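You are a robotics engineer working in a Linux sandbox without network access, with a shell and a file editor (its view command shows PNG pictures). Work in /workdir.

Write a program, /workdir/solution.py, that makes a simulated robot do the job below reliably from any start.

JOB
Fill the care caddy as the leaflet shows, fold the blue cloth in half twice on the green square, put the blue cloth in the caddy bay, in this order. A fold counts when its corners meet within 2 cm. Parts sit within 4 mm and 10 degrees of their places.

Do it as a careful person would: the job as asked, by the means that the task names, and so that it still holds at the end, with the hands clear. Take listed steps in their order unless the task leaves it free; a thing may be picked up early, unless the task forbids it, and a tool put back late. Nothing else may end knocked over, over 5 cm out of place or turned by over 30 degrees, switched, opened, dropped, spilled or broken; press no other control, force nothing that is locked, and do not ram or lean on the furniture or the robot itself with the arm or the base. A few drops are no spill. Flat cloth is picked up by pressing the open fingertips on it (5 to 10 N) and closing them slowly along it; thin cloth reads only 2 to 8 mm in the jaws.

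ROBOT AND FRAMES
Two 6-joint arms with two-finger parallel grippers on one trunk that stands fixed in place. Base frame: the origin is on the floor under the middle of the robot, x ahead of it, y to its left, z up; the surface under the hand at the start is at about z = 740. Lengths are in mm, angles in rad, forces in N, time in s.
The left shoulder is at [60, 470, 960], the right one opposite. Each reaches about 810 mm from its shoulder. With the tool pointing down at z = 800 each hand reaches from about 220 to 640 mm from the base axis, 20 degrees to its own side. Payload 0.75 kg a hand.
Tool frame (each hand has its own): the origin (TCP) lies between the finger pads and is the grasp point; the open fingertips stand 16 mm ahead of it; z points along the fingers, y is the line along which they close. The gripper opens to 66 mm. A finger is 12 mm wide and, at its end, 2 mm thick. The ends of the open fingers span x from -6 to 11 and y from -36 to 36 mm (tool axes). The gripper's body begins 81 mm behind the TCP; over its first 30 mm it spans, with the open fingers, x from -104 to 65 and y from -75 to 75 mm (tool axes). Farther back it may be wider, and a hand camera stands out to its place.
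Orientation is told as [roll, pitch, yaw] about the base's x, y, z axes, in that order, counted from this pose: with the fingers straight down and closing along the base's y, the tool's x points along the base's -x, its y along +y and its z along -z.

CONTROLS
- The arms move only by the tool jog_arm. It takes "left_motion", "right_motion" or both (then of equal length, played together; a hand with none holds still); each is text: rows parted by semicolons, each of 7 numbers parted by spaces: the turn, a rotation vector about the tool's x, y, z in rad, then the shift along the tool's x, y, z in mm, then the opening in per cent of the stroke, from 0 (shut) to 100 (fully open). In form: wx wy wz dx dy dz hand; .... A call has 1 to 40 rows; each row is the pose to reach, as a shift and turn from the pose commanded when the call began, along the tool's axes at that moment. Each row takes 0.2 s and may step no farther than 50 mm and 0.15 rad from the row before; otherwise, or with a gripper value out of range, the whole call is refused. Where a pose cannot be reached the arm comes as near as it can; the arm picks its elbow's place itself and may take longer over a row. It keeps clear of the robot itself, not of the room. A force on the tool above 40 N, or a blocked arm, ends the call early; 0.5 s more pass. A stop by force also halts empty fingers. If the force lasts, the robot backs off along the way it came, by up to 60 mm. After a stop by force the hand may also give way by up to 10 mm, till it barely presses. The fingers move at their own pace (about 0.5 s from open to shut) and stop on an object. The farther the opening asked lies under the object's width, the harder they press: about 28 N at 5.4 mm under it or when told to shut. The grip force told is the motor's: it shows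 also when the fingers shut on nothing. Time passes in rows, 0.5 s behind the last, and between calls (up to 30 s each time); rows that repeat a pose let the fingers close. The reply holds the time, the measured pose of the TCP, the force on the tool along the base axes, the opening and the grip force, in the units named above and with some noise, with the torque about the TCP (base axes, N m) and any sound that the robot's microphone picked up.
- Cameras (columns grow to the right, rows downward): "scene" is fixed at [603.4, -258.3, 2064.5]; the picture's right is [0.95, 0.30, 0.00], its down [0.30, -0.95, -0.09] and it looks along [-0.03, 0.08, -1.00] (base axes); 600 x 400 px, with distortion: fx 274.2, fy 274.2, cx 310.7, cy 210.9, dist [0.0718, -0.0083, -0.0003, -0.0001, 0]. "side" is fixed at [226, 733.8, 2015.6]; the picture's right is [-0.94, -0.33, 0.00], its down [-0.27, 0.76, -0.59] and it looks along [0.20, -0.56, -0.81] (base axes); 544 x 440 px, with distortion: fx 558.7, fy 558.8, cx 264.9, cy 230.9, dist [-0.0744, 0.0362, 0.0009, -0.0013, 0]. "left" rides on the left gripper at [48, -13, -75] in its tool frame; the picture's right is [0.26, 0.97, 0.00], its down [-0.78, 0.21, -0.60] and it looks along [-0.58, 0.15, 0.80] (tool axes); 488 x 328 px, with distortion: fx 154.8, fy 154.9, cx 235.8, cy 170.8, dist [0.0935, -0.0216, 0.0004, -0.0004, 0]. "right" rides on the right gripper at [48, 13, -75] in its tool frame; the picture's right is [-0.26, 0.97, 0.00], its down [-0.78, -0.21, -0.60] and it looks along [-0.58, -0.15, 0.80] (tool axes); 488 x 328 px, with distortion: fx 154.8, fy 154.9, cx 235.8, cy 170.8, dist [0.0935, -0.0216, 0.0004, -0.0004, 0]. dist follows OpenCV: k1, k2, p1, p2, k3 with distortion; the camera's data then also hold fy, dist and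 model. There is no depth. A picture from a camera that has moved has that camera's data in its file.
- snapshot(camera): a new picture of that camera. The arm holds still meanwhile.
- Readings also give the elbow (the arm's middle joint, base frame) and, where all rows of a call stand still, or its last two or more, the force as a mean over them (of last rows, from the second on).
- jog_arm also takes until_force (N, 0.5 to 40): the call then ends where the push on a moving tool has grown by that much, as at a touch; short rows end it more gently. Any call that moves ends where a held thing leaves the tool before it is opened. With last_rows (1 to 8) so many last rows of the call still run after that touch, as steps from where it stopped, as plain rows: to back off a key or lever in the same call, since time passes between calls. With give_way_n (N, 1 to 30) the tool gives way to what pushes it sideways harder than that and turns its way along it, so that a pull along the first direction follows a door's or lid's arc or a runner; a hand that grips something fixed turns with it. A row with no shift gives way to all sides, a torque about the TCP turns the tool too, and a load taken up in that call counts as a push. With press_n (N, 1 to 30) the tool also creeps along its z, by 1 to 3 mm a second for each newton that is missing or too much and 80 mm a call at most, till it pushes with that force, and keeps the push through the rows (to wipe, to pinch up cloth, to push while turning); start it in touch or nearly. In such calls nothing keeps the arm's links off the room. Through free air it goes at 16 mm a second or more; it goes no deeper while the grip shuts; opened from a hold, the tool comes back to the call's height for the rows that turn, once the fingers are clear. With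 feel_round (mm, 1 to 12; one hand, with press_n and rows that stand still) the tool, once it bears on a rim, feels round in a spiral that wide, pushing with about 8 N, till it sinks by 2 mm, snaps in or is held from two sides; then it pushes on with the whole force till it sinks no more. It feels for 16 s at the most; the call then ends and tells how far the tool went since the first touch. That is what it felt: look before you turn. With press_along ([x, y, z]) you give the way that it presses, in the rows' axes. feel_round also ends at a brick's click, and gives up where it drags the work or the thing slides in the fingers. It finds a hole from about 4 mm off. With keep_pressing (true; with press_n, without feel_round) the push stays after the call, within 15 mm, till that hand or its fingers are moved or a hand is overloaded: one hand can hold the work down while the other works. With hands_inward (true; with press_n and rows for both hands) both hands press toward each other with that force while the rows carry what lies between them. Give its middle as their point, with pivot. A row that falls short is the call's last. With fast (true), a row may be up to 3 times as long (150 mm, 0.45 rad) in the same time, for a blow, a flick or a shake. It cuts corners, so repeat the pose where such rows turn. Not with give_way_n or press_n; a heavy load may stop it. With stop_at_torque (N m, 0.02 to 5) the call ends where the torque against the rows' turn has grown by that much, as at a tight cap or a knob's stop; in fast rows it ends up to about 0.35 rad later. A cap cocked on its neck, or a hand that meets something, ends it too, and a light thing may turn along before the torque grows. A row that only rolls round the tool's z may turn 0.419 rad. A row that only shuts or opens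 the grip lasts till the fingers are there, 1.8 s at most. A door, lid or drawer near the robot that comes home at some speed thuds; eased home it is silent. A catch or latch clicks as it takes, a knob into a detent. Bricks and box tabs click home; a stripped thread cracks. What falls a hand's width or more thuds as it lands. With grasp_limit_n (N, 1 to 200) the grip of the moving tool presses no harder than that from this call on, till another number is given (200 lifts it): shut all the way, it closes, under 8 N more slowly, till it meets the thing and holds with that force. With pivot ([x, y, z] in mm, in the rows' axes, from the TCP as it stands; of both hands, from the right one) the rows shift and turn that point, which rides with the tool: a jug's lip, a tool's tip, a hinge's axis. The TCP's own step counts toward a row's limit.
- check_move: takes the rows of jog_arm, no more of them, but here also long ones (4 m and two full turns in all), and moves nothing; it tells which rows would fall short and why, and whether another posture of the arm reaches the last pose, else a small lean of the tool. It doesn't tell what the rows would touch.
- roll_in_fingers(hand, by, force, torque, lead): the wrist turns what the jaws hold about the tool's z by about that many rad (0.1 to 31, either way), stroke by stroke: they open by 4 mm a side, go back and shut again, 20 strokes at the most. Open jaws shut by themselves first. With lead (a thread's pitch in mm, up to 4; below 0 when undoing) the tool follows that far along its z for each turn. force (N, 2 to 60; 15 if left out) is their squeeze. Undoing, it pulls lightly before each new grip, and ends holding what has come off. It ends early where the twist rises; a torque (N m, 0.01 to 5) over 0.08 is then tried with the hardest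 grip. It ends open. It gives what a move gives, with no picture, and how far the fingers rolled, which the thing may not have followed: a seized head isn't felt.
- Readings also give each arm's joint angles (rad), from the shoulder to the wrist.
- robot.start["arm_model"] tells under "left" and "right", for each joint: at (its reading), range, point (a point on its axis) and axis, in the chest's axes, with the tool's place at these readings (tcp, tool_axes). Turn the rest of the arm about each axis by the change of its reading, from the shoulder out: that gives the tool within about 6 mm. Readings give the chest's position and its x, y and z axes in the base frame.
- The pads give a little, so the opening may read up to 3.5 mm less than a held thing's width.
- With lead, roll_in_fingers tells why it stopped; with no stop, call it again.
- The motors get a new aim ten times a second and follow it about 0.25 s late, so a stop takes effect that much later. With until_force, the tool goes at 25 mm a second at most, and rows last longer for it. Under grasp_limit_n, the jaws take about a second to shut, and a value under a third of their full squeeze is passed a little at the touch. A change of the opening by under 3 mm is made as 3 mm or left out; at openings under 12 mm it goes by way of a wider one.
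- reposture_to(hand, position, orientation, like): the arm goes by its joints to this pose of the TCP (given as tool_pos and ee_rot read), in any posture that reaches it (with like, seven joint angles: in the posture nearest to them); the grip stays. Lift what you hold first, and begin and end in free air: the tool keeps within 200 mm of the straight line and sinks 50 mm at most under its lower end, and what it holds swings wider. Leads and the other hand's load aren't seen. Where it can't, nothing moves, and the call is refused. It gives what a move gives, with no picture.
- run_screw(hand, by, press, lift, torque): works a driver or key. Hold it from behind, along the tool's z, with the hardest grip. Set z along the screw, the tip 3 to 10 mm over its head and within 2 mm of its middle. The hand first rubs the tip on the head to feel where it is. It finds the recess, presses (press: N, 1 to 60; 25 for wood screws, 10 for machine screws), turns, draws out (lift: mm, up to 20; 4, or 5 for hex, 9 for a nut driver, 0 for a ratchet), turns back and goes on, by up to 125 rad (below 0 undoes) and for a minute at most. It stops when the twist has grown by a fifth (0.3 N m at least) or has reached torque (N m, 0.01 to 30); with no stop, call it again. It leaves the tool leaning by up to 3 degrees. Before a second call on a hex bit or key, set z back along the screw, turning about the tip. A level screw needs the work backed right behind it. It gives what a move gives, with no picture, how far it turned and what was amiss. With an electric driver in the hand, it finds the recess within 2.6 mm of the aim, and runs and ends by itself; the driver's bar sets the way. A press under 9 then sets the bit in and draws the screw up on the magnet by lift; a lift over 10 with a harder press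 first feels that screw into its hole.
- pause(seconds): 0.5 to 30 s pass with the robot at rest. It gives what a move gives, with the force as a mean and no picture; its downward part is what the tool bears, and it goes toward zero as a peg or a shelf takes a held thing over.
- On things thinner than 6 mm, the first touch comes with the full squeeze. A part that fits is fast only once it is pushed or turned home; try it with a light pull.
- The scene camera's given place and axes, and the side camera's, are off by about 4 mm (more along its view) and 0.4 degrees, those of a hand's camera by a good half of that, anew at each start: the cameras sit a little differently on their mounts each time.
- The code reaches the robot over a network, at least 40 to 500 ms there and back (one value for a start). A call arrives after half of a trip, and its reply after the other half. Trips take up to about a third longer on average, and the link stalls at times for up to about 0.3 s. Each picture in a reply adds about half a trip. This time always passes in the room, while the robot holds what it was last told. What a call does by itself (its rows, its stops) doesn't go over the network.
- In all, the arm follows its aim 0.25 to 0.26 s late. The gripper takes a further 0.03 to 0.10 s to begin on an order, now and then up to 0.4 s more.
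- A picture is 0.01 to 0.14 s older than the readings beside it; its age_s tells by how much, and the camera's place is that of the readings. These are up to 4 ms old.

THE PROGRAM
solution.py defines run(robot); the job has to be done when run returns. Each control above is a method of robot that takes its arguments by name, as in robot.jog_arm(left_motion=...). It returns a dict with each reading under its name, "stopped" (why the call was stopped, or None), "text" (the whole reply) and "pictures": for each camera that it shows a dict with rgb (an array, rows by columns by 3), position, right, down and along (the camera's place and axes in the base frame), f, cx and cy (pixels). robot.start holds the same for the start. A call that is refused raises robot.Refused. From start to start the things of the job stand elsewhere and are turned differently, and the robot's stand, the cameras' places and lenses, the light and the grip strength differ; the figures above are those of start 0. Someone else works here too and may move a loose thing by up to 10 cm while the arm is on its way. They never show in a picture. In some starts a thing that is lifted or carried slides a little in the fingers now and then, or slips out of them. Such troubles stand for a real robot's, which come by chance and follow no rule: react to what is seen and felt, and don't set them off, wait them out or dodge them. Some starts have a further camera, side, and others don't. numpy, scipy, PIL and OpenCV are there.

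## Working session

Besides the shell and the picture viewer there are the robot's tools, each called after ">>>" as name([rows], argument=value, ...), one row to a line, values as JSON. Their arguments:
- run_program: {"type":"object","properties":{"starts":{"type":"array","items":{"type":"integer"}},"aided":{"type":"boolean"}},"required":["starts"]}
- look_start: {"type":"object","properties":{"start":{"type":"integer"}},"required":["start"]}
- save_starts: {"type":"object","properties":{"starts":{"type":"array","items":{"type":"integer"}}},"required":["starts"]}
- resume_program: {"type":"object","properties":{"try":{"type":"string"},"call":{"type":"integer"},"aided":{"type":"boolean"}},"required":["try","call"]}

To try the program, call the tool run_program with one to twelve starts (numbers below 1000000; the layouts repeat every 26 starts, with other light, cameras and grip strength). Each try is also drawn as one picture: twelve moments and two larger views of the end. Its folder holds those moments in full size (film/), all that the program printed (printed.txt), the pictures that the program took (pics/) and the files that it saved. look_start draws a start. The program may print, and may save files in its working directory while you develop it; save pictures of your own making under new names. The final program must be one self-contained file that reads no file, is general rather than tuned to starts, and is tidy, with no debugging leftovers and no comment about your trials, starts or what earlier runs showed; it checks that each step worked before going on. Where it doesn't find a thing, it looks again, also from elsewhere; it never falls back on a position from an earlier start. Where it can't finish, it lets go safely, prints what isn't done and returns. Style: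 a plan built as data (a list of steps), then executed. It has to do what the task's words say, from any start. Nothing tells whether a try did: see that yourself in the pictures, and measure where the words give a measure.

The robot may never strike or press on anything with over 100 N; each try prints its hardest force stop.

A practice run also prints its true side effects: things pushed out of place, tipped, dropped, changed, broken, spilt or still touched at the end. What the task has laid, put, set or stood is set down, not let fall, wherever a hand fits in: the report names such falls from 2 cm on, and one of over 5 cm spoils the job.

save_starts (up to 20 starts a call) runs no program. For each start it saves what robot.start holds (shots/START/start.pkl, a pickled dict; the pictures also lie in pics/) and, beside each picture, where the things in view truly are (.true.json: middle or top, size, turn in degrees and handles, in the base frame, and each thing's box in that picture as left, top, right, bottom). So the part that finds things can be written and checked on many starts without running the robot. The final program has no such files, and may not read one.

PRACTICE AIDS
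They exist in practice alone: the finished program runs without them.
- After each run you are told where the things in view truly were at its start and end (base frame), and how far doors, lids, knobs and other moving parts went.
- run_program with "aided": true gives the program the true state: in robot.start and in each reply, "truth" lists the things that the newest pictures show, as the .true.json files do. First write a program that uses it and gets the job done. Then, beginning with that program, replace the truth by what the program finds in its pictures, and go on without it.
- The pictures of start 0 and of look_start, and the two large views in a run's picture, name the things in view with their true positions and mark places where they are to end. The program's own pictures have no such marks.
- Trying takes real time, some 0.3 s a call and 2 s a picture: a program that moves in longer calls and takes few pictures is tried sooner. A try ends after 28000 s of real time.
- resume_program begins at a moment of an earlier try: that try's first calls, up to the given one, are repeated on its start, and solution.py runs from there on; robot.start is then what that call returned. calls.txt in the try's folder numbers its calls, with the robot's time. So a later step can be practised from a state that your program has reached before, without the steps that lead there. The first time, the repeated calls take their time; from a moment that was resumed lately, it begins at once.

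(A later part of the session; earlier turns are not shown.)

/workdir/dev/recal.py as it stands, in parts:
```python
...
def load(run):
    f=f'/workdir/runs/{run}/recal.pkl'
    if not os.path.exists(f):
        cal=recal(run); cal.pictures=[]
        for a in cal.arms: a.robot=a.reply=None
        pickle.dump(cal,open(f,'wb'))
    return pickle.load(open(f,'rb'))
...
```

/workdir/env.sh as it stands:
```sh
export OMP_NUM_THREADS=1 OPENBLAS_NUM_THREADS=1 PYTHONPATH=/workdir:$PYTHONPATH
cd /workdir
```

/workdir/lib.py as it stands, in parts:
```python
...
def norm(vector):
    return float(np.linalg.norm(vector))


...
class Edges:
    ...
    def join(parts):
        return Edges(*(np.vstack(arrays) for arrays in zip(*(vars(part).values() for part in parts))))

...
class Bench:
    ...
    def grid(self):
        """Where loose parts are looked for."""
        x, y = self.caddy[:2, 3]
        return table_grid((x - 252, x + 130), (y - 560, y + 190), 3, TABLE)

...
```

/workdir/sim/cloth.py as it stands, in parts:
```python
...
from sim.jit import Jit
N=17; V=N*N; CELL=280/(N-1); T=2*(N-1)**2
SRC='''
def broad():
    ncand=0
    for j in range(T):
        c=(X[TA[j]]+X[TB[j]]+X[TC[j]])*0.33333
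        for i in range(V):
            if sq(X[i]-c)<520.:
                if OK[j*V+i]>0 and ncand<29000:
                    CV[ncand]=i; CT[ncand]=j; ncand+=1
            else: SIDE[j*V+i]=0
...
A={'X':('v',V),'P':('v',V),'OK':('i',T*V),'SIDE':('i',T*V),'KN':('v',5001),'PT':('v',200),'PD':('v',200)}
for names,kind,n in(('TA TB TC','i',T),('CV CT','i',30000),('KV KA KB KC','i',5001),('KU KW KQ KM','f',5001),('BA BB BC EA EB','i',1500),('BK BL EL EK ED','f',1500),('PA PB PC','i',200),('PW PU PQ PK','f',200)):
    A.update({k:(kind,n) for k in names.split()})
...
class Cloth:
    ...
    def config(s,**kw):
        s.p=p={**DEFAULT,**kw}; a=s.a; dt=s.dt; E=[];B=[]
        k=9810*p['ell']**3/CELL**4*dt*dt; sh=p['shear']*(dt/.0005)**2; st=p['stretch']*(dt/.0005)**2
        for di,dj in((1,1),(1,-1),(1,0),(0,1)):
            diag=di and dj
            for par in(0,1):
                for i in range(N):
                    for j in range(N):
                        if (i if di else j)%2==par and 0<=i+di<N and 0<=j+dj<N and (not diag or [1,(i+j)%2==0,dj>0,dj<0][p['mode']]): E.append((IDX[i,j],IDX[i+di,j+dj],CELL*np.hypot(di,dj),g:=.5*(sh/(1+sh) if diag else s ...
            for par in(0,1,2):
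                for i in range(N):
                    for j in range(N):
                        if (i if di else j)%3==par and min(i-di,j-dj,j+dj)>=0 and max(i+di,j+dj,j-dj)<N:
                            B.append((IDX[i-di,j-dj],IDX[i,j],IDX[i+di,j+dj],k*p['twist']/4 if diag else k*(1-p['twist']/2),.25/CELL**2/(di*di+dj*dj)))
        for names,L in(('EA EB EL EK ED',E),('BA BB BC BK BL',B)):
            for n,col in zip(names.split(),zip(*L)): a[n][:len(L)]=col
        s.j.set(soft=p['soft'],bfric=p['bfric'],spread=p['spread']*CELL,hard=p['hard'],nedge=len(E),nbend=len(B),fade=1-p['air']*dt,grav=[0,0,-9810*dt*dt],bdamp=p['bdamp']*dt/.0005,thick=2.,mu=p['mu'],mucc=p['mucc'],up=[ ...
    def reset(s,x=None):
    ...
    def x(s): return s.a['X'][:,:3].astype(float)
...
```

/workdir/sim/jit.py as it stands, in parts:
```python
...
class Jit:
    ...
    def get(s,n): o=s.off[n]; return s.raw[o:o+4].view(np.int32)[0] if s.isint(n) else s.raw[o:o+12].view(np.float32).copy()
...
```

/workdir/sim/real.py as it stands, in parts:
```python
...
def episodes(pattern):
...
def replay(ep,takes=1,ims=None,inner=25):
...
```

>>> resume_program(try="054_start83", call=62, aided=true)

```text
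start 83: the program ran to its end; ended at 249 s after 45 calls; force stops 0; side effects: none; picture: runs/056_start83/film.png
truly, at the start (base frame, mm): grease tub middle [310.0, 216.0, 764.0], turned 100.0 degrees; oil bottle middle [394.0, -87.0, 785.0], turned 147.0 degrees; red nozzle brush middle [308.0, -87.0, 793.0], turned -75.0 degrees; yellow nozzle brush middle [391.0, -194.0, 793.0], turned -64.0 degrees; purple nozzle brush middle [361.0, 33.0, 793.0], turned -57.0 degrees; grease tub lid middle [294.0, 75.0, 746.0], turned 90.0 degrees; oil bottle cap middle [338.0, -228.0, 749.0], turned 133.0 degrees; blue cloth middle [576.0, -182.0, 741.0], its own corners [[425.0, -46.0, 751.0], [438.0, -324.0, 741.0], [720.0, -314.0, 741.0], [704.0, -33.0, 743.0]], 100% lying open; green square top [577.0, -565.0, 740.0], turned 90.0 degrees; caddy bay top [512.0, 50.0, 744.0], turned 90.0 degrees; care caddy middle [512.0, 105.0, 750.0], turned -90.0 degrees
truly, at the end (base frame, mm): grease tub middle [310.0, 216.0, 764.0], turned 100.0 degrees; oil bottle middle [394.0, -87.0, 785.0], turned 147.0 degrees; red nozzle brush middle [308.0, -87.0, 793.0], turned -75.0 degrees; yellow nozzle brush middle [391.0, -194.0, 793.0], turned -64.0 degrees; purple nozzle brush middle [361.0, 33.0, 793.0], turned -57.0 degrees; grease tub lid middle [294.0, 75.0, 746.0], turned 90.0 degrees; oil bottle cap middle [338.0, -228.0, 749.0], turned 133.0 degrees; blue cloth middle [320.0, -388.0, 744.0], its own corners [[207.0, -287.0, 716.0], [324.0, -539.0, 741.0], [321.0, -534.0, 743.0], [248.0, -287.0, 743.0]], 48% lying open; green square top [577.0, -565.0, 740.0], turned 90.0 degrees; caddy bay top [512.0, 50.0, 744.0], turned 90.0 degrees; seal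 tin middle [472.0, 667.0, 750.0], turned -78.0 degrees; fuse carton middle [562.0, 663.0, 750.0], turned -96.0 degrees; white spares box right front ear middle [480.0, 770.0, 741.0], turned to -0.0 degrees (shut 90.0, open 0.0); filter cartridge middle [652.0, 668.0, 750.0], turned -90.0 degrees; care caddy middle [512.0, 105.0, 750.0], turned -90.0 degrees
truly, parts that move: white spares box right front ear turns from 90 (shut) to 0 (open) degrees: -0 at the start, -0 to -0 on the way, -0 at the end
A [32, 7, 3] w 2.0 held [-1, 2, 1] at [37, 37, 67] bottom [-9, -5, 1] [-31, -3] tip [44, 27, 12] -> [37, 24, 2] [[37, -24], [1, 5]] 37.0
A [37, 24, 2] w 2.0 held [5, -4, 10] at [34, 37, 67] bottom [-7, -9, 1] [-31, -10] tip [46, 30, 12] -> [39, 10, 3] [[39, -10], [-1, 6]] 30.0
A [39, 10, 3] w 2.5 held [-2, 4, 1] at [34, 36, 67] bottom [-20, -9, 1] [-51, -3] tip [48, 28, 11] -> [37, 17, 3] [[37, -17], [-1, 6]] 32.0
calls 45 wall 114 cpu 1
```

>>> resume_program(try="054_start85", call=71, aided=true)

```text
start 85: the program ran to its end; ended at 278 s after 46 calls; force stops 0; side effects: none; picture: runs/057_start85/film.png
truly, at the start (base frame, mm): grease tub middle [356.0, 228.0, 764.0], turned 39.0 degrees; oil bottle middle [407.0, 60.0, 785.0], turned 23.0 degrees; red nozzle brush middle [392.0, -102.0, 793.0], turned -92.0 degrees; yellow nozzle brush middle [427.0, -226.0, 793.0], turned -94.0 degrees; purple nozzle brush middle [388.0, -36.0, 793.0], turned -79.0 degrees; grease tub lid middle [385.0, 130.0, 746.0], turned -162.0 degrees; oil bottle cap middle [409.0, -152.0, 749.0], turned 113.0 degrees; blue cloth middle [618.0, -195.0, 741.0], its own corners [[468.0, -53.0, 741.0], [476.0, -334.0, 741.0], [759.0, -332.0, 741.0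], [752.0, -51.0, 743.0]], 100% lying open; green square top [627.0, -565.0, 740.0], turned 90.0 degrees; caddy bay top [562.0, 50.0, 744.0], turned 90.0 degrees; care caddy middle [562.0, 105.0, 750.0], turned -90.0 degrees
truly, at the end (base frame, mm): grease tub middle [356.0, 228.0, 764.0], turned 39.0 degrees; oil bottle middle [407.0, 60.0, 785.0], turned 23.0 degrees; red nozzle brush middle [392.0, -102.0, 793.0], turned -92.0 degrees; yellow nozzle brush middle [427.0, -226.0, 793.0], turned -94.0 degrees; purple nozzle brush middle [388.0, -36.0, 793.0], turned -79.0 degrees; grease tub lid middle [385.0, 130.0, 746.0], turned -162.0 degrees; oil bottle cap middle [409.0, -152.0, 749.0], turned 113.0 degrees; blue cloth middle [386.0, -433.0, 743.0], its own corners [[316.0, -298.0, 741.0], [330.0, -576.0, 741.0], [331.0, -562.0, 746.0], [336.0, -305.0, 743.0]], 51% lying open; green square top [627.0, -565.0, 740.0], turned 90.0 degrees; caddy bay top [562.0, 50.0, 744.0], turned 90.0 degrees; seal tin middle [522.0, 667.0, 750.0], turned -78.0 degrees; fuse carton middle [612.0, 663.0, 750.0], turned -96.0 degrees; white spares box right front ear middle [530.0, 770.0, 741.0], turned to -0.0 degrees (shut 90.0, open 0.0)
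truly, parts that move: white spares box right front ear turns from 90 (shut) to 0 (open) degrees: -0 at the start, -0 to -0 on the way, -0 at the end
B [22, -9, 2] w 2.0 held [-3, 1, 0] at [36, 37, 65] bottom [1, -5, 1] [-2, -2] tip [29, 22, 14] -> [14, 5, 8] [[11, -16], [14, 5]] 24.0
A [11, 16, 3] w 2.0 held [-1, 0, 2] at [37, 38, 67] bottom [7, 2, 1] [4, 3] tip [27, 23, 11] -> [14, 6, 3] [[14, -6], [6, 12]] 20.0
A [14, 6, 3] w 2.2 held [0, -1, 8] at [36, 37, 66] bottom [-3, -6, 1] [-15, -7] tip [36, 27, 12] -> [20, 8, 3] [[20, -8], [2, 14]] 20.0
calls 46 wall 122 cpu 1
```

```bash
cd /workdir; . ./env.sh; for r in 032 033; do cut -c1-170 runs/${r}_*/printed.txt | grep -v '^=='; done; cat sim/o5.py | cut -c1-220; python - <<'E'
import cv2,glob,numpy as np
ims=[cv2.imread(f) for f in sorted(glob.glob('/workdir/runs/03[23]_*/shots.png'))]; print([i.shape for i in ims])
im=np.vstack([cv2.resize(i,(1200,int(i.shape[0]*1200/i.shape[1]))) for i in ims]); cv2.imwrite('/workdir/v/a.png',im); print(im.shape)
E
```

```text
A w 1.7 slack 28
   held w 1.7 [-1. -1.  2.] [[-185, 144, 1], [-107, -127, 1], [20, -89, 3], [-117, 133, 22]]
one [[-185, 144, 1], [-107, -127, 1], [21, -90, 3], [-124, 135, 2]] top 760.0 open 0.65
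GAPS [61. -9.  1.] [128.  37.   2.]
inward 99.08232164658851 -136.33221985386965
B w 4.2 slack 21
   held w 3.6 [-1.  1.  4.] [[-181, 65, 1], [-33, -141, 1], [-72, -115, 24], [-121, 57, 3]]
two [[-181, 65, 1], [-33, -142, 1], [-108, -151, 16], [-121, 57, 3]] top 778.0 open 0.42
GAPS [60. -8.  2.] [-75.  -9.  15.]
calls 25 wall 59 cpu 1
A w 1.9 slack 27
   held w 1.9 [ 0. -1.  4.] [[-74, 131, 1], [-180, -130, 1], [-119, -110, 31], [98, 18, 1]]
one [[-74, 131, 1], [-180, -130, 1], [-135, -111, 3], [98, 18, 1]] top 768.0 open 0.62
GAPS [ 172. -113.    0.] [45. 19.  2.]
inward -128.18690643826787 133.88858108958019
B w 7.8 slack 28
   held w 1.7 [-1. -1.  2.] [[-136, 151, 1], [-152, -131, 1], [-114, -89, 2], [-39, 123, 26]]
two [[-136, 151, 1], [-152, -131, 1], [-114, -89, 2], [-65, 119, 11]] top 779.0 open 0.57
GAPS [ 71. -32.  10.] [38. 42.  1.]
calls 23 wall 69 cpu 1
from sim.real import *
NAME=sys.argv[1] if len(sys.argv)>1 else 'one'
END=[17,123,17]
STARTS={'one':[([[140,10,100],[20,-20,110],[60,20,160],[130,70,105],[45,105,75],END],[200,200,190,170,140,130])],
'two':[([[170,50,100],[70,20,95],[40,70,80],[30,110,55],END],[200,185,160,140,130]),([[110,90,90],[70,85,95],[35,110,55],END],[150,140,135,135])],
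'ear':[([[200,90,70],[130,60,80],[95,60,18]],[200,190,180]),([[220,120,80],[130,115,115],[55,105,80],END],[200,160,135,135]),([[110,70,85],[70,85,90],[35,110,55],END],[160,145,135,135])]}[NAME]
def plan(z):
    out=[]; k=0
    for n,(W,yaw) in enumerate(STARTS):
        W=np.array(W,float); S=np.tile([28,28,22.],(len(W),1)); S[-1]=[4,4,2] if W[-1].tolist()==END else [25,25,2]; W+=S*z[k:k+W.size].reshape(-1,3); k+=W.size
        W[:,2]=W[:,2].clip(12); lean=np.r_[np.zeros(len(W)-1),15]; out.append((np.c_[W,yaw,lean],np.clip(120*np.exp(.3*z[k]),60,220))); k+=1
    return out
DIM=sum(3*len(W)+1 for W,_ in STARTS)
def covered(k):
    q=UV[CORNERS[k]]; d=-unit(q); n=0; x=c.x
    for z in(3,15,30):
        tri,b=material(q+d*z); p=b@x[tri]; n+=any(w@x[t,2]>p[2]+.8 for t,w in c.under(p))
    return n
def run(z,seed,ims=None):
    r=shake(seed); c.reset(); pen=0
    for n,(W,speed) in enumerate(plan(z)):
        k,sg=((2,1),(1,-1))[n%2]; pen+=8*covered(k) if n else 0; grab([k],int(r.choice([22,25,28]))); W[:,:3]+=r.normal(0,2,(len(W),3)); ws=[c.at]
        for w in W[:-1]: c.at,a=ws[-1],c.at; ws.append(place(sg,w)); c.at=a
        drive(ws,speed); ims is not None and ims.append(side(az=70*sg)); drive([c.at,place(sg,W[-1])],85); c.release(.4); g=result(); ims is not None and ims.append(top('%.0f %.0f %.0f'%g))
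    return np.sqrt(g[0]+.8*g[1]+1.5*g[2]+pen+.1*abs(slid()[1])+.03*slid()[0])
def f(z,it): return np.mean([run(z,it*2+k) for k in range(2)])**2+.03*z@z
def report(z,best):
    pickle.dump(z,open(f'sim/o5{NAME}.pkl','wb')); ims=[]; print([(W.round().astype(int).tolist(),round(v)) for W,v in plan(z)]); out=[]
    for seed in range(16): run(z,seed,ims if seed<6//len(STARTS)+(len(STARTS)>1) else None); out.append('%.0f/%.0f/%.0f'%result())
    print(*out,flush=True); grid(ims,6 if len(STARTS)!=2 else 4,f'v/o5{NAME}.png',.8)
if __name__=='__main__': cma(f,np.zeros(DIM),1,int(sys.argv[2]),lam=20,show=25,report=report,seeded=True,pool=False)
[(295, 1180, 3), (295, 1180, 3)]
(600, 1200, 3)
```

View /workdir/v/a.png

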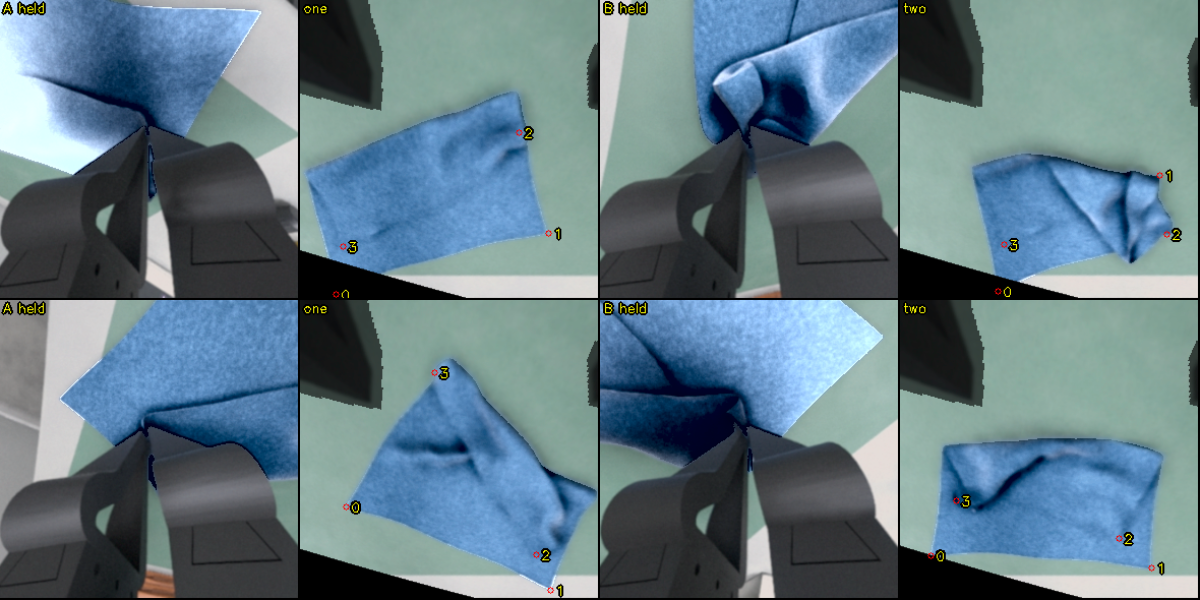

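```bash
cd /workdir; . ./env.sh; python - <<'E'
import pickle,glob,numpy as np
for r in sorted(glob.glob('runs/034_*/log.pkl')):
    st,log=pickle.load(open(r,'rb')); out=[]
    for n,kw,rep in log:
        if n=='snapshot':
            for t in rep.get('truth',[]):
                if t['name']=='blue cloth': out.append('%d:%s'%(t['top_z']-740,''.join('%d,'%(c[2]-740) for c in t['own_corners'])))
    print(r,' '.join(out[2::2]))
for r in sorted(glob.glob('runs/04[4]_*/shots.pkl')+glob.glob('runs/053_*/shots.pkl')):
    S=pickle.load(open(r,'rb'))[0]; print(r[5:17],[(t[0],int(t[4]-740)) for t in S if t[2] is not None][-7:])
E
cat sim/fit3.py | cut -c1-250; sed -n 1,200p sim/jit.py | head -c 5000
```

```text
runs/034_start24/log.pkl 20:1,1,3,2, 20:1,1,3,2, 43:1,1,2,2,
044_start1/s [('slid', 3), ('oneH', 35), ('undo', 14), ('fix', 15), ('fix', 14), ('fix', 13)]
044_start18/ [('slid', 3), ('oneS', 36)]
044_start19/ [('slid', 3), ('oneH', 38), ('undo', 20), ('fix', 20), ('fix', 20), ('fix', 19)]
044_start24/ [('slid', 3), ('oneS', 20), ('undo', 16), ('fix', 14)]
044_start27/ [('slid', 3), ('slid', 3), ('slid', 3), ('oneS', 34), ('undo', 27), ('fix', 14)]
044_start44/ [('slid', 3), ('oneM', 36), ('undo', 27)]
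044_start5/s [('slid', 3), ('oneM', 16), ('undo', 13), ('fix', 14)]
044_start7/s [('slid', 3), ('oneH', 36), ('undo', 38)]
044_start8/s [('slid', 3), ('oneM', 31)]
053_start1/s [('slid', 3), ('slid', 3), ('one', 17), ('undo', 24)]
053_start18/ [('slid', 3), ('one', 31), ('undo', 20), ('fix', 48)]
053_start24/ [('slid', 3), ('one', 38), ('undo', 37)]
053_start5/s [('slid', 3), ('slid', 3), ('one', 34), ('undo', 28), ('fix', 18), ('fix', 18), ('fix', 18)]
053_start7/s [('slid', 3), ('slid', 3), ('one', 32), ('undo', 23)]
053_start8/s [('slid', 3), ('one', 33), ('undo', 38)]
from sim.real import *
import time
E=pickle.load(open('sim/ep044.pkl','rb'))
K=dict(ell=(14,.3),hard=(.3,1.),spread=(.3,1.),soft=(1,1.),bfric=(.6,1.),shear=(.15,1.),squash=(.005,1.),push=(.2,.7),mu=(.4,.25),mucc=(1.,.3),twist=(.5,.35),air=(3.,.4))
def par(z): return {k:float(v*np.exp(s*x)) for (k,(v,s)),x in zip(K.items(),z)}
def f(z,it=0,ims=None):
    p=par(z); p['twist']=min(p['twist'],1.5); p['push']=min(p['push'],1); c.config(**p,mode=MODE); t=[]
    for ep in E:
        r=replay(ep,1,ims); t.append(r[:,0].mean()+r[-1,1]+.3*abs(r[-1,2]))
    t=np.nan_to_num(t,nan=200)
    if ims is not None: print(np.round(t))
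    return np.mean(t)+.1*z@z
MODE=0
def report(z,best):
    ims=[]; print({k:round(v,3) for k,v in par(z).items()},f(z,0,ims),flush=True); grid(ims,6,'v/a.png',.8); pickle.dump(z,open('sim/fit3.pkl','wb'))
if __name__=='__main__': report(np.zeros(len(K)),0); cma(f,np.zeros(len(K)),1,14,lam=14,show=7,report=report)
"""Tiny x86-64 compiler. Every float is a 4-lane vector (scalars are broadcast); names starting with i,j,k,n are ints."""
import ast,ctypes,mmap,struct,numpy as np
class Jit:
    def __init__(s,src,arrays,consts={}):
        s.off={}; s.kind={}; s.top=0; s.consts=consts; s.init=[]
        for name,(kind,n) in arrays.items(): s.kind[name]=kind; s.off[name]=s.alloc(n*(16 if kind=='v' else 4))
        s.funcs={f.name:f for f in ast.parse(src).body}; s.c=bytearray(); s.entry={}; s.loops=[]
        for name,f in s.funcs.items():
            while len(s.c)%16: s.e(0x90)
            s.entry[name]=len(s.c); s.block(f.body); s.e(0xC3)
        s.mem=mmap.mmap(-1,s.top+64,flags=mmap.MAP_PRIVATE|mmap.MAP_ANONYMOUS); s.raw=np.frombuffer(s.mem,np.uint8)
        for o,b in s.init: s.mem[o:o+16]=b
        s.a={n:s.raw[s.off[n]:s.off[n]+k[1]*(16 if k[0]=='v' else 4)].view(np.int32 if k[0]=='i' else np.float32).reshape((-1,4) if k[0]=='v' else -1) for n,k in arrays.items()}
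        s.code=mmap.mmap(-1,len(s.c),prot=7); s.code[:]=bytes(s.c); base=ctypes.addressof(ctypes.c_char.from_buffer(s.code))
        s.fn={n:ctypes.CFUNCTYPE(None,ctypes.c_void_p)(base+o) for n,o in s.entry.items()}; s.ptr=s.raw.ctypes.data
    def __call__(s,n): s.fn[n](s.ptr)
    def set(s,**kw):
        for n,v in kw.items():
            o=s.off[n]
            if s.isint(n): s.raw[o:o+4].view(np.int32)[0]=v
            else: s.raw[o:o+16].view(np.float32)[:]=v if np.ndim(v)==0 else [*v,0]
    def get(s,n): o=s.off[n]; return s.raw[o:o+4].view(np.int32)[0] if s.isint(n) else s.raw[o:o+12].view(np.float32).copy()
    def alloc(s,n): o=s.top; s.top+=(n+15)//16*16; return o
    def var(s,n):
        if n not in s.off: s.off[n]=s.alloc(16)
        return s.off[n]
    def const(s,b):
        if b not in s.off: s.off[b]=s.alloc(16); s.init.append((s.off[b],b))
        return s.off[b]
    def isint(s,n): return n[0] in 'ijkn'
    def e(s,*b): s.c+=bytes(b)
    def op(s,code,r,m,pre=()):
        """m: ('r',reg) | ('m',disp) | ('x',reg,log scale,disp)"""
        rex=(r>>3)<<2|((m[1]>>3) if m[0]=='r' else (m[1]>>3)<<1 if m[0]=='x' else 0); s.e(*pre)
        if rex: s.e(0x40|rex)
        s.e(*code)
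        if m[0]=='r': s.e(0xC0|(r&7)<<3|m[1]&7)
        elif m[0]=='m': s.e(0x87|(r&7)<<3); s.c+=struct.pack('<i',m[1])
        else: s.e(0x84|(r&7)<<3,m[2]<<6|(m[1]&7)<<3|7); s.c+=struct.pack('<i',m[3])
    G=[0,1,2,6,8,9,10,11]
    def typ(s,x):
        if isinstance(x,ast.Name): return isinstance(s.consts[x.id],int) if x.id in s.consts else s.isint(x.id)
        if isinstance(x,ast.Constant): return isinstance(x.value,int)
        if isinstance(x,ast.Subscript): return s.kind[x.value.id]=='i'
        if isinstance(x,ast.BinOp): return s.typ(x.left) and s.typ(x.right)
        if isinstance(x,ast.UnaryOp): return s.typ(x.operand)
        return False
    def lit(s,x): return x.value if isinstance(x,ast.Constant) else s.consts.get(x.id) if isinstance(x,ast.Name) else None
    def addr(s,x,g):
        if isinstance(x,ast.Name): return ('m',s.var(x.id))
        s.iexp(x.slice,g); r=s.G[g]
        if s.kind[x.value.id]=='v': s.op([3],r,('r',r)); return ('x',r,3,s.off[x.value.id])
        return ('x',r,2,s.off[x.value.id])
    def iexp(s,x,g):
        r=s.G[g]
        if s.lit(x) is not None: s.op([0xC7],0,('r',r)); s.c+=struct.pack('<i',s.lit(x))
        elif isinstance(x,(ast.Name,ast.Subscript)): s.op([0x8B],r,s.addr(x,g))
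        elif isinstance(x,ast.UnaryOp): s.iexp(x.operand,g); s.op([0xF7],3,('r',r))
        else: s.iexp(x.left,g); s.iexp(x.right,g+1); s.op({ast.Add:[3],ast.Sub:[0x2B],ast.Mult:[15,0xAF],ast.BitAnd:[0x23]}[type(x.op)],r,('r',s.G[g+1]))
    def operand(s,x,r,g):
        if s.lit(x) is not None: return ('m',s.const(struct.pack('<4f',*[s.lit(x)]*4)))
        if isinstance(x,ast.Name) or (isinstance(x,ast.Subscript) and s.kind[x.value.id]=='v'):
            assert not s.typ(x),ast.dump(x); return s.addr(x,g)
        s.fexp(x,r,g); return ('r',r)
    def shuf(s,d,r,k): s.op([15,0x70],d,('r',r),[0x66]); s.e(k)
    def fexp(s,x,r,g):
        assert r<14
        if isinstance(x,ast.Subscript) and s.kind[x.value.id]=='f': s.op([15,0x10],r,s.addr(x,g),[0xF3]); s.shuf(r,r,0)
        elif isinstance(x,(ast.Name,ast.Constant,ast.Subscript)): s.op([15,0x28],r,s.operand(x,r,g))
        elif isinstance(x,ast.UnaryOp): s.fexp(x.operand,r,g); s.op([15,0x57],r,('m',s.const(struct.pack('<4f',*[-0.]*4))))
        elif isinstance(x,ast.BinOp): s.fexp(x.left,r,g); s.op([15,{ast.Add:0x58,ast.Sub:0x5C,ast.Mult:0x59,ast.Div:0x5E}[type(x.op)]],r,s.operand(x.right,r+1,g))
        else:
            f=x.func.id; s.fexp(x.args[0],r,g)
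            if f=='sqrt': s.op([15,0x51],r,('r',r))
            elif f=='abs': s.op([15,0x54],r,('m',s.const(struct.pack('<4I',*[0x7fffffff]*4))))
            elif f in('xof','yof','zof'): s.shuf(r,r,0x55*'xyz'.index(f[0]))
            elif f in('min','max'): s.op([15,0x5D if f=='min' else 0x5F],r,s.operand(x.args[1],r+1,g))
            elif f in('do
```

```bash
cd /workdir; . ./env.sh; python - <<'E'
from dev.fold import *
ims=[]
for r in ('044_start1','044_start24','044_start27','044_start5','044_start19','053_start5'):
    S=pickle.load(open(f'runs/{r}/shots.pkl','rb'))[0]; ims.append([t[2] for t in S if t[2] is not None][-1])
grid(ims,6,sc=1.15)
E
```

```text
(no output)
```

View /workdir/v/a.png

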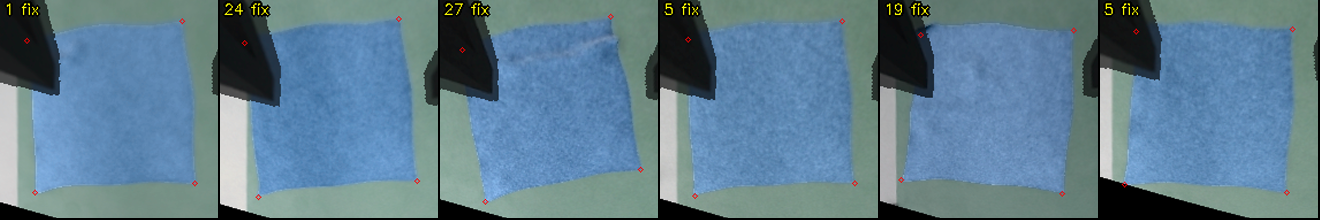

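```bash
cd /workdir; . ./env.sh; pkill -f sim.o9; sed -i "s/^N=17; V=N\*N/N=int(os.environ.get('N',17)); V=N*N/; s/if sq(X\[i\]-c)<520\.:/if sq(X[i]-c)<near2:/; s/s.j.set(soft=p\['soft'\],/s.j.set(near2=(CELL*.75+9.7)**2,soft=p['soft'],/" sim/cloth.py
sed -i "s/('BA BB BC EA EB','i',1500),('BK BL EL EK ED','f',1500)/('BA BB BC EA EB','i',2600),('BK BL EL EK ED','f',2600)/" sim/cloth.py
cat > sim/eps.py <<'E'
from sim.real import *
E=[]
for pat in('044_*','048_*','052_*','053_*','054_*'):
    for ep in episodes(pat):
        st=[d if d[0]!='see' or d[4] is None else (*d[:4],(*d[4][:3],None)) for d in ep['steps']]; ep['steps']=st
        tk=[d for d in st if d[0]=='take']
        if tk and tk[0][3]>.8 and '048_start19' not in ep['run']: E.append(ep)
pickle.dump(E,open('sim/epall.pkl','wb')); print(len(E),[e['run'] for e in E])
print([np.argmin(np.linalg.norm(e['flat'][:,:2]-[d for d in e['steps'] if d[0]=='take'][0][1][:2],axis=1)) for e in E])
E
python -m sim.eps | cut -c1-900
cat > sim/grid1.py <<'E'
from sim.real import *
import time,itertools
E=[e for e in pickle.load(open('sim/epall.pkl','rb')) if e['run'][:3] in('044','052','054')]
def first(ep):
    st=[]
    for d in ep['steps']:
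        st.append(d)
        if d[0]=='see' and d[4] is not None: break
    return {**ep,'steps':st}
E=[first(e) for e in E]
def loss(**p):
    c.config(**p); r=[replay(ep,1) for ep in E]; a=np.nan_to_num([[x[:,0].mean(),x[-1,0],x[-1,1],x[-1,2]] for x in r],nan=200)
    return a
def line(tag,a): print(tag,'corner %.1f end %.1f med %.1f area %.1f top %+.1f |%.1f|'%(a[:,0].mean(),a[:,1].mean(),np.median(a[:,1]),a[:,2].mean(),a[:,3].mean(),abs(a[:,3]).mean()),flush=True)
if __name__=='__main__':
    line('default',loss())
    for mode,sq,ell in itertools.product((1,2,3),(.004,.02,.15),(6,11,15)): line(f'N{N} m{mode} sq{sq} ell{ell}',loss(mode=mode,squash=sq,ell=ell,spread=0,hard=0,shear=.3,push=.3))
E
(N=17 DT=.00125 timeout 560 python -m sim.grid1 > sim/g17.log 2>&1 &) ; N=15 DT=.00125 timeout 560 python -m sim.grid1 > sim/g15.log 2>&1; sleep 20; paste sim/g15.log <(cut -d' ' -f5- sim/g17.log)
```

```text
Traceback (most recent call last):	last):
  File "/workdir/sim/grid1.py", line 1, in <module>	line 1, in <module>
    from sim.real import *	from sim.real import *
  File "/workdir/sim/real.py", line 2, in <module>	line 2, in <module>
    from sim.g import *	from sim.g import *
  File "/workdir/sim/g.py", line 2, in <module>	line 2, in <module>
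    from sim.fold import *	from sim.fold import *
  File "/workdir/sim/fold.py", line 7, in <module>	line 7, in <module>
    c=Cloth(); MIR=IDX[:,::-1].ravel()	c=Cloth(); MIR=IDX[:,::-1].ravel()
  File "/workdir/sim/cloth.py", line 70, in __init__	line 70, in __init__
    s.j=j=Jit(SRC,A,dict(V=V,T=T)); s.a=a=j.a; s.dt=dt; s.frame=.025	s.j=j=Jit(SRC,A,dict(V=V,T=T)); s.a=a=j.a; s.dt=dt; s.frame=.025
  File "/workdir/sim/jit.py", line 10, in __init__	line 10, in __init__
    s.entry[name]=len(s.c); s.block(f.body); s.e(0xC3)	s.entry[name]=len(s.c); s.block(f.body); s.e(0xC3)
  File "/workdir/sim/jit.py", line 109, in block	line 109, in block
    s.block(x.body); s.op([0xFF],0,s.addr(x.target,0)); s.land([s.jump(0xE9)],top); s.land(js)	s.block(x.body); s.op([0xFF],0,s.addr(x.target,0)); s.land([s.jump(0xE9)],top); s.land(js)
  File "/workdir/sim/jit.py", line 109, in block	line 109, in block
    s.block(x.body); s.op([0xFF],0,s.addr(x.target,0)); s.land([s.jump(0xE9)],top); s.land(js)	s.block(x.body); s.op([0xFF],0,s.addr(x.target,0)); s.land([s.jump(0xE9)],top); s.land(js)
  File "/workdir/sim/jit.py", line 104, in block	line 104, in block
    js=s.unless(x.test); s.block(x.body)	js=s.unless(x.test); s.block(x.body)
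  File "/workdir/sim/jit.py", line 91, in unless	line 91, in unless
    s.fexp(a,0,0); s.op([15,0x2F],0,s.operand(b,1,0)); return [s.jump(15,{ast.Lt:0x83,ast.Gt:0x86}[o])]	s.fexp(a,0,0); s.op([15,0x2F],0,s.operand(b,1,0)); return [s.jump(15,{ast.Lt:0x83,ast.Gt:0x86}[o])]
  File "/workdir/sim/jit.py", line 63, in operand	line 63, in operand
    assert not s.typ(x),ast.dump(x); return s.addr(x,g)	assert not s.typ(x),ast.dump(x); return s.addr(x,g)
AssertionError: Name(id='near2', ctx=Load())	Traceback (most recent call last):
  File "<frozen runpy>", line 203, in _run_module_as_main
  File "<frozen runpy>", line 88, in _run_code
  File "/workdir/sim/eps.py", line 1, in <module>
    from sim.real import *
  File "/workdir/sim/real.py", line 2, in <module>
    from sim.g import *
  File "/workdir/sim/g.py", line 2, in <module>
    from sim.fold import *
  File "/workdir/sim/fold.py", line 7, in <module>
    c=Cloth(); MIR=IDX[:,::-1].ravel()
  File "/workdir/sim/cloth.py", line 70, in __init__
    s.j=j=Jit(SRC,A,dict(V=V,T=T)); s.a=a=j.a; s.dt=dt; s.frame=.025
          ~~~^^^^^^^^^^^^^^^^^^^^^
  File "/workdir/sim/jit.py", line 10, in __init__
    s.entry[name]=len(s.c); s.block(f.body); s.e(0xC3)
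                            ~~~~~~~^^^^^^^^
  File "/workdir/sim/jit.py", line 109, in block
    s.block(x.body); s.op([0xFF],0,s.addr(x.target,0)); s.land([s.jump(0xE9)],top); s.land(js)
    ~~~~~~~^^^^^^^^
  File "/workdir/sim/jit.py", line 109, in block
    s.block(x.body); s.op([0xFF],0,s.addr(x.target,0)); s.land([s.jump(0xE9)],top); s.land(js)
    ~~~~~~~^^^^^^^^
  File "/workdir/sim/jit.py", line 104, in block
    js=s.unless(x.test); s.block(x.body)
  File "/workdir/sim/jit.py", line 91, in unless
    s.fexp(a,0,0); s.op([15,0x2F],0,s.operand(b,1,0)); return [s.jump(15,{ast.Lt:0x83,ast.Gt:0x86}[o])]
                                    ~~~~~~~~~^^^^^^^
  File "/workdir/sim/jit.py", line 63, in operand
    assert not s.typ(x),ast.dump(x); return s.addr(x,g)
           ^^^^^^^^^^^^
AssertionError: Name(id='near2', ctx=Load())
```

```bash
cd /workdir && . ./env.sh && ls && wc -l src/* dev/* sim/* | tail -n 60 && sed -i 's/near2/reach2/g' sim/cloth.py
```

```text
__pycache__
build.py
dev
env.sh
exp
lib.py
model16.pkl
model2.pkl
mont.py
old
pics
runs
shots
sim
solution.py
src
start0
summ.py
t.py
v
       9 sim/eps.py
      32 sim/fit.py
      48 sim/fit2.py
       0 sim/fit3.pkl
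      16 sim/fit3.py
      32 sim/fold.py
      72 sim/g.py
      32 sim/g15.log
      32 sim/g17.log
      17 sim/grid1.py
     110 sim/jit.py
      21 sim/o1.py
       3 sim/o1_corner.pkl
       1 sim/o2.pkl
      16 sim/o2.py
       1 sim/o3.pkl
      28 sim/o3.py
      19 sim/o4.py
       1 sim/o4H.pkl
       2 sim/o4S.pkl
      31 sim/o5.py
       0 sim/o5one.pkl
       4 sim/o5two.pkl
      16 sim/o6.py
       0 sim/o6mid.pkl
       1 sim/o6quarter.pkl
      39 sim/o7.py
       0 sim/o7a.pkl
       1 sim/o7b.pkl
      17 sim/o8.py
       1 sim/o8a.pkl
       2 sim/o8b.pkl
      27 sim/o9.py
      12 sim/o9o1.log
       0 sim/o9o1.pkl
      12 sim/o9u1.log
       0 sim/o9u1.pkl
       8 sim/par2.pkl
    2882 sim/pool1.pkl
       9 sim/pool1.py
     910 sim/pool2.pkl
     974 sim/pool3.pkl
      12 sim/pool4.py
    1938 sim/pool4_0.pkl
    2235 sim/pool4_1.pkl
    3152 sim/pool5.pkl
      15 sim/pool5.py
      67 sim/real.py
      13 sim/s1.py
      11 sim/t1.py
       5 sim/t2.py
      15 sim/t3.py
       5 sim/t4.py
       6 sim/t5.py
       9 sim/t6.py
       1 sim/u1.pkl
      33 sim/u1.py
      21 sim/w1.py
      22 sim/w2.py
   17609 totalwc: dev/__pycache__: Is a directory
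```

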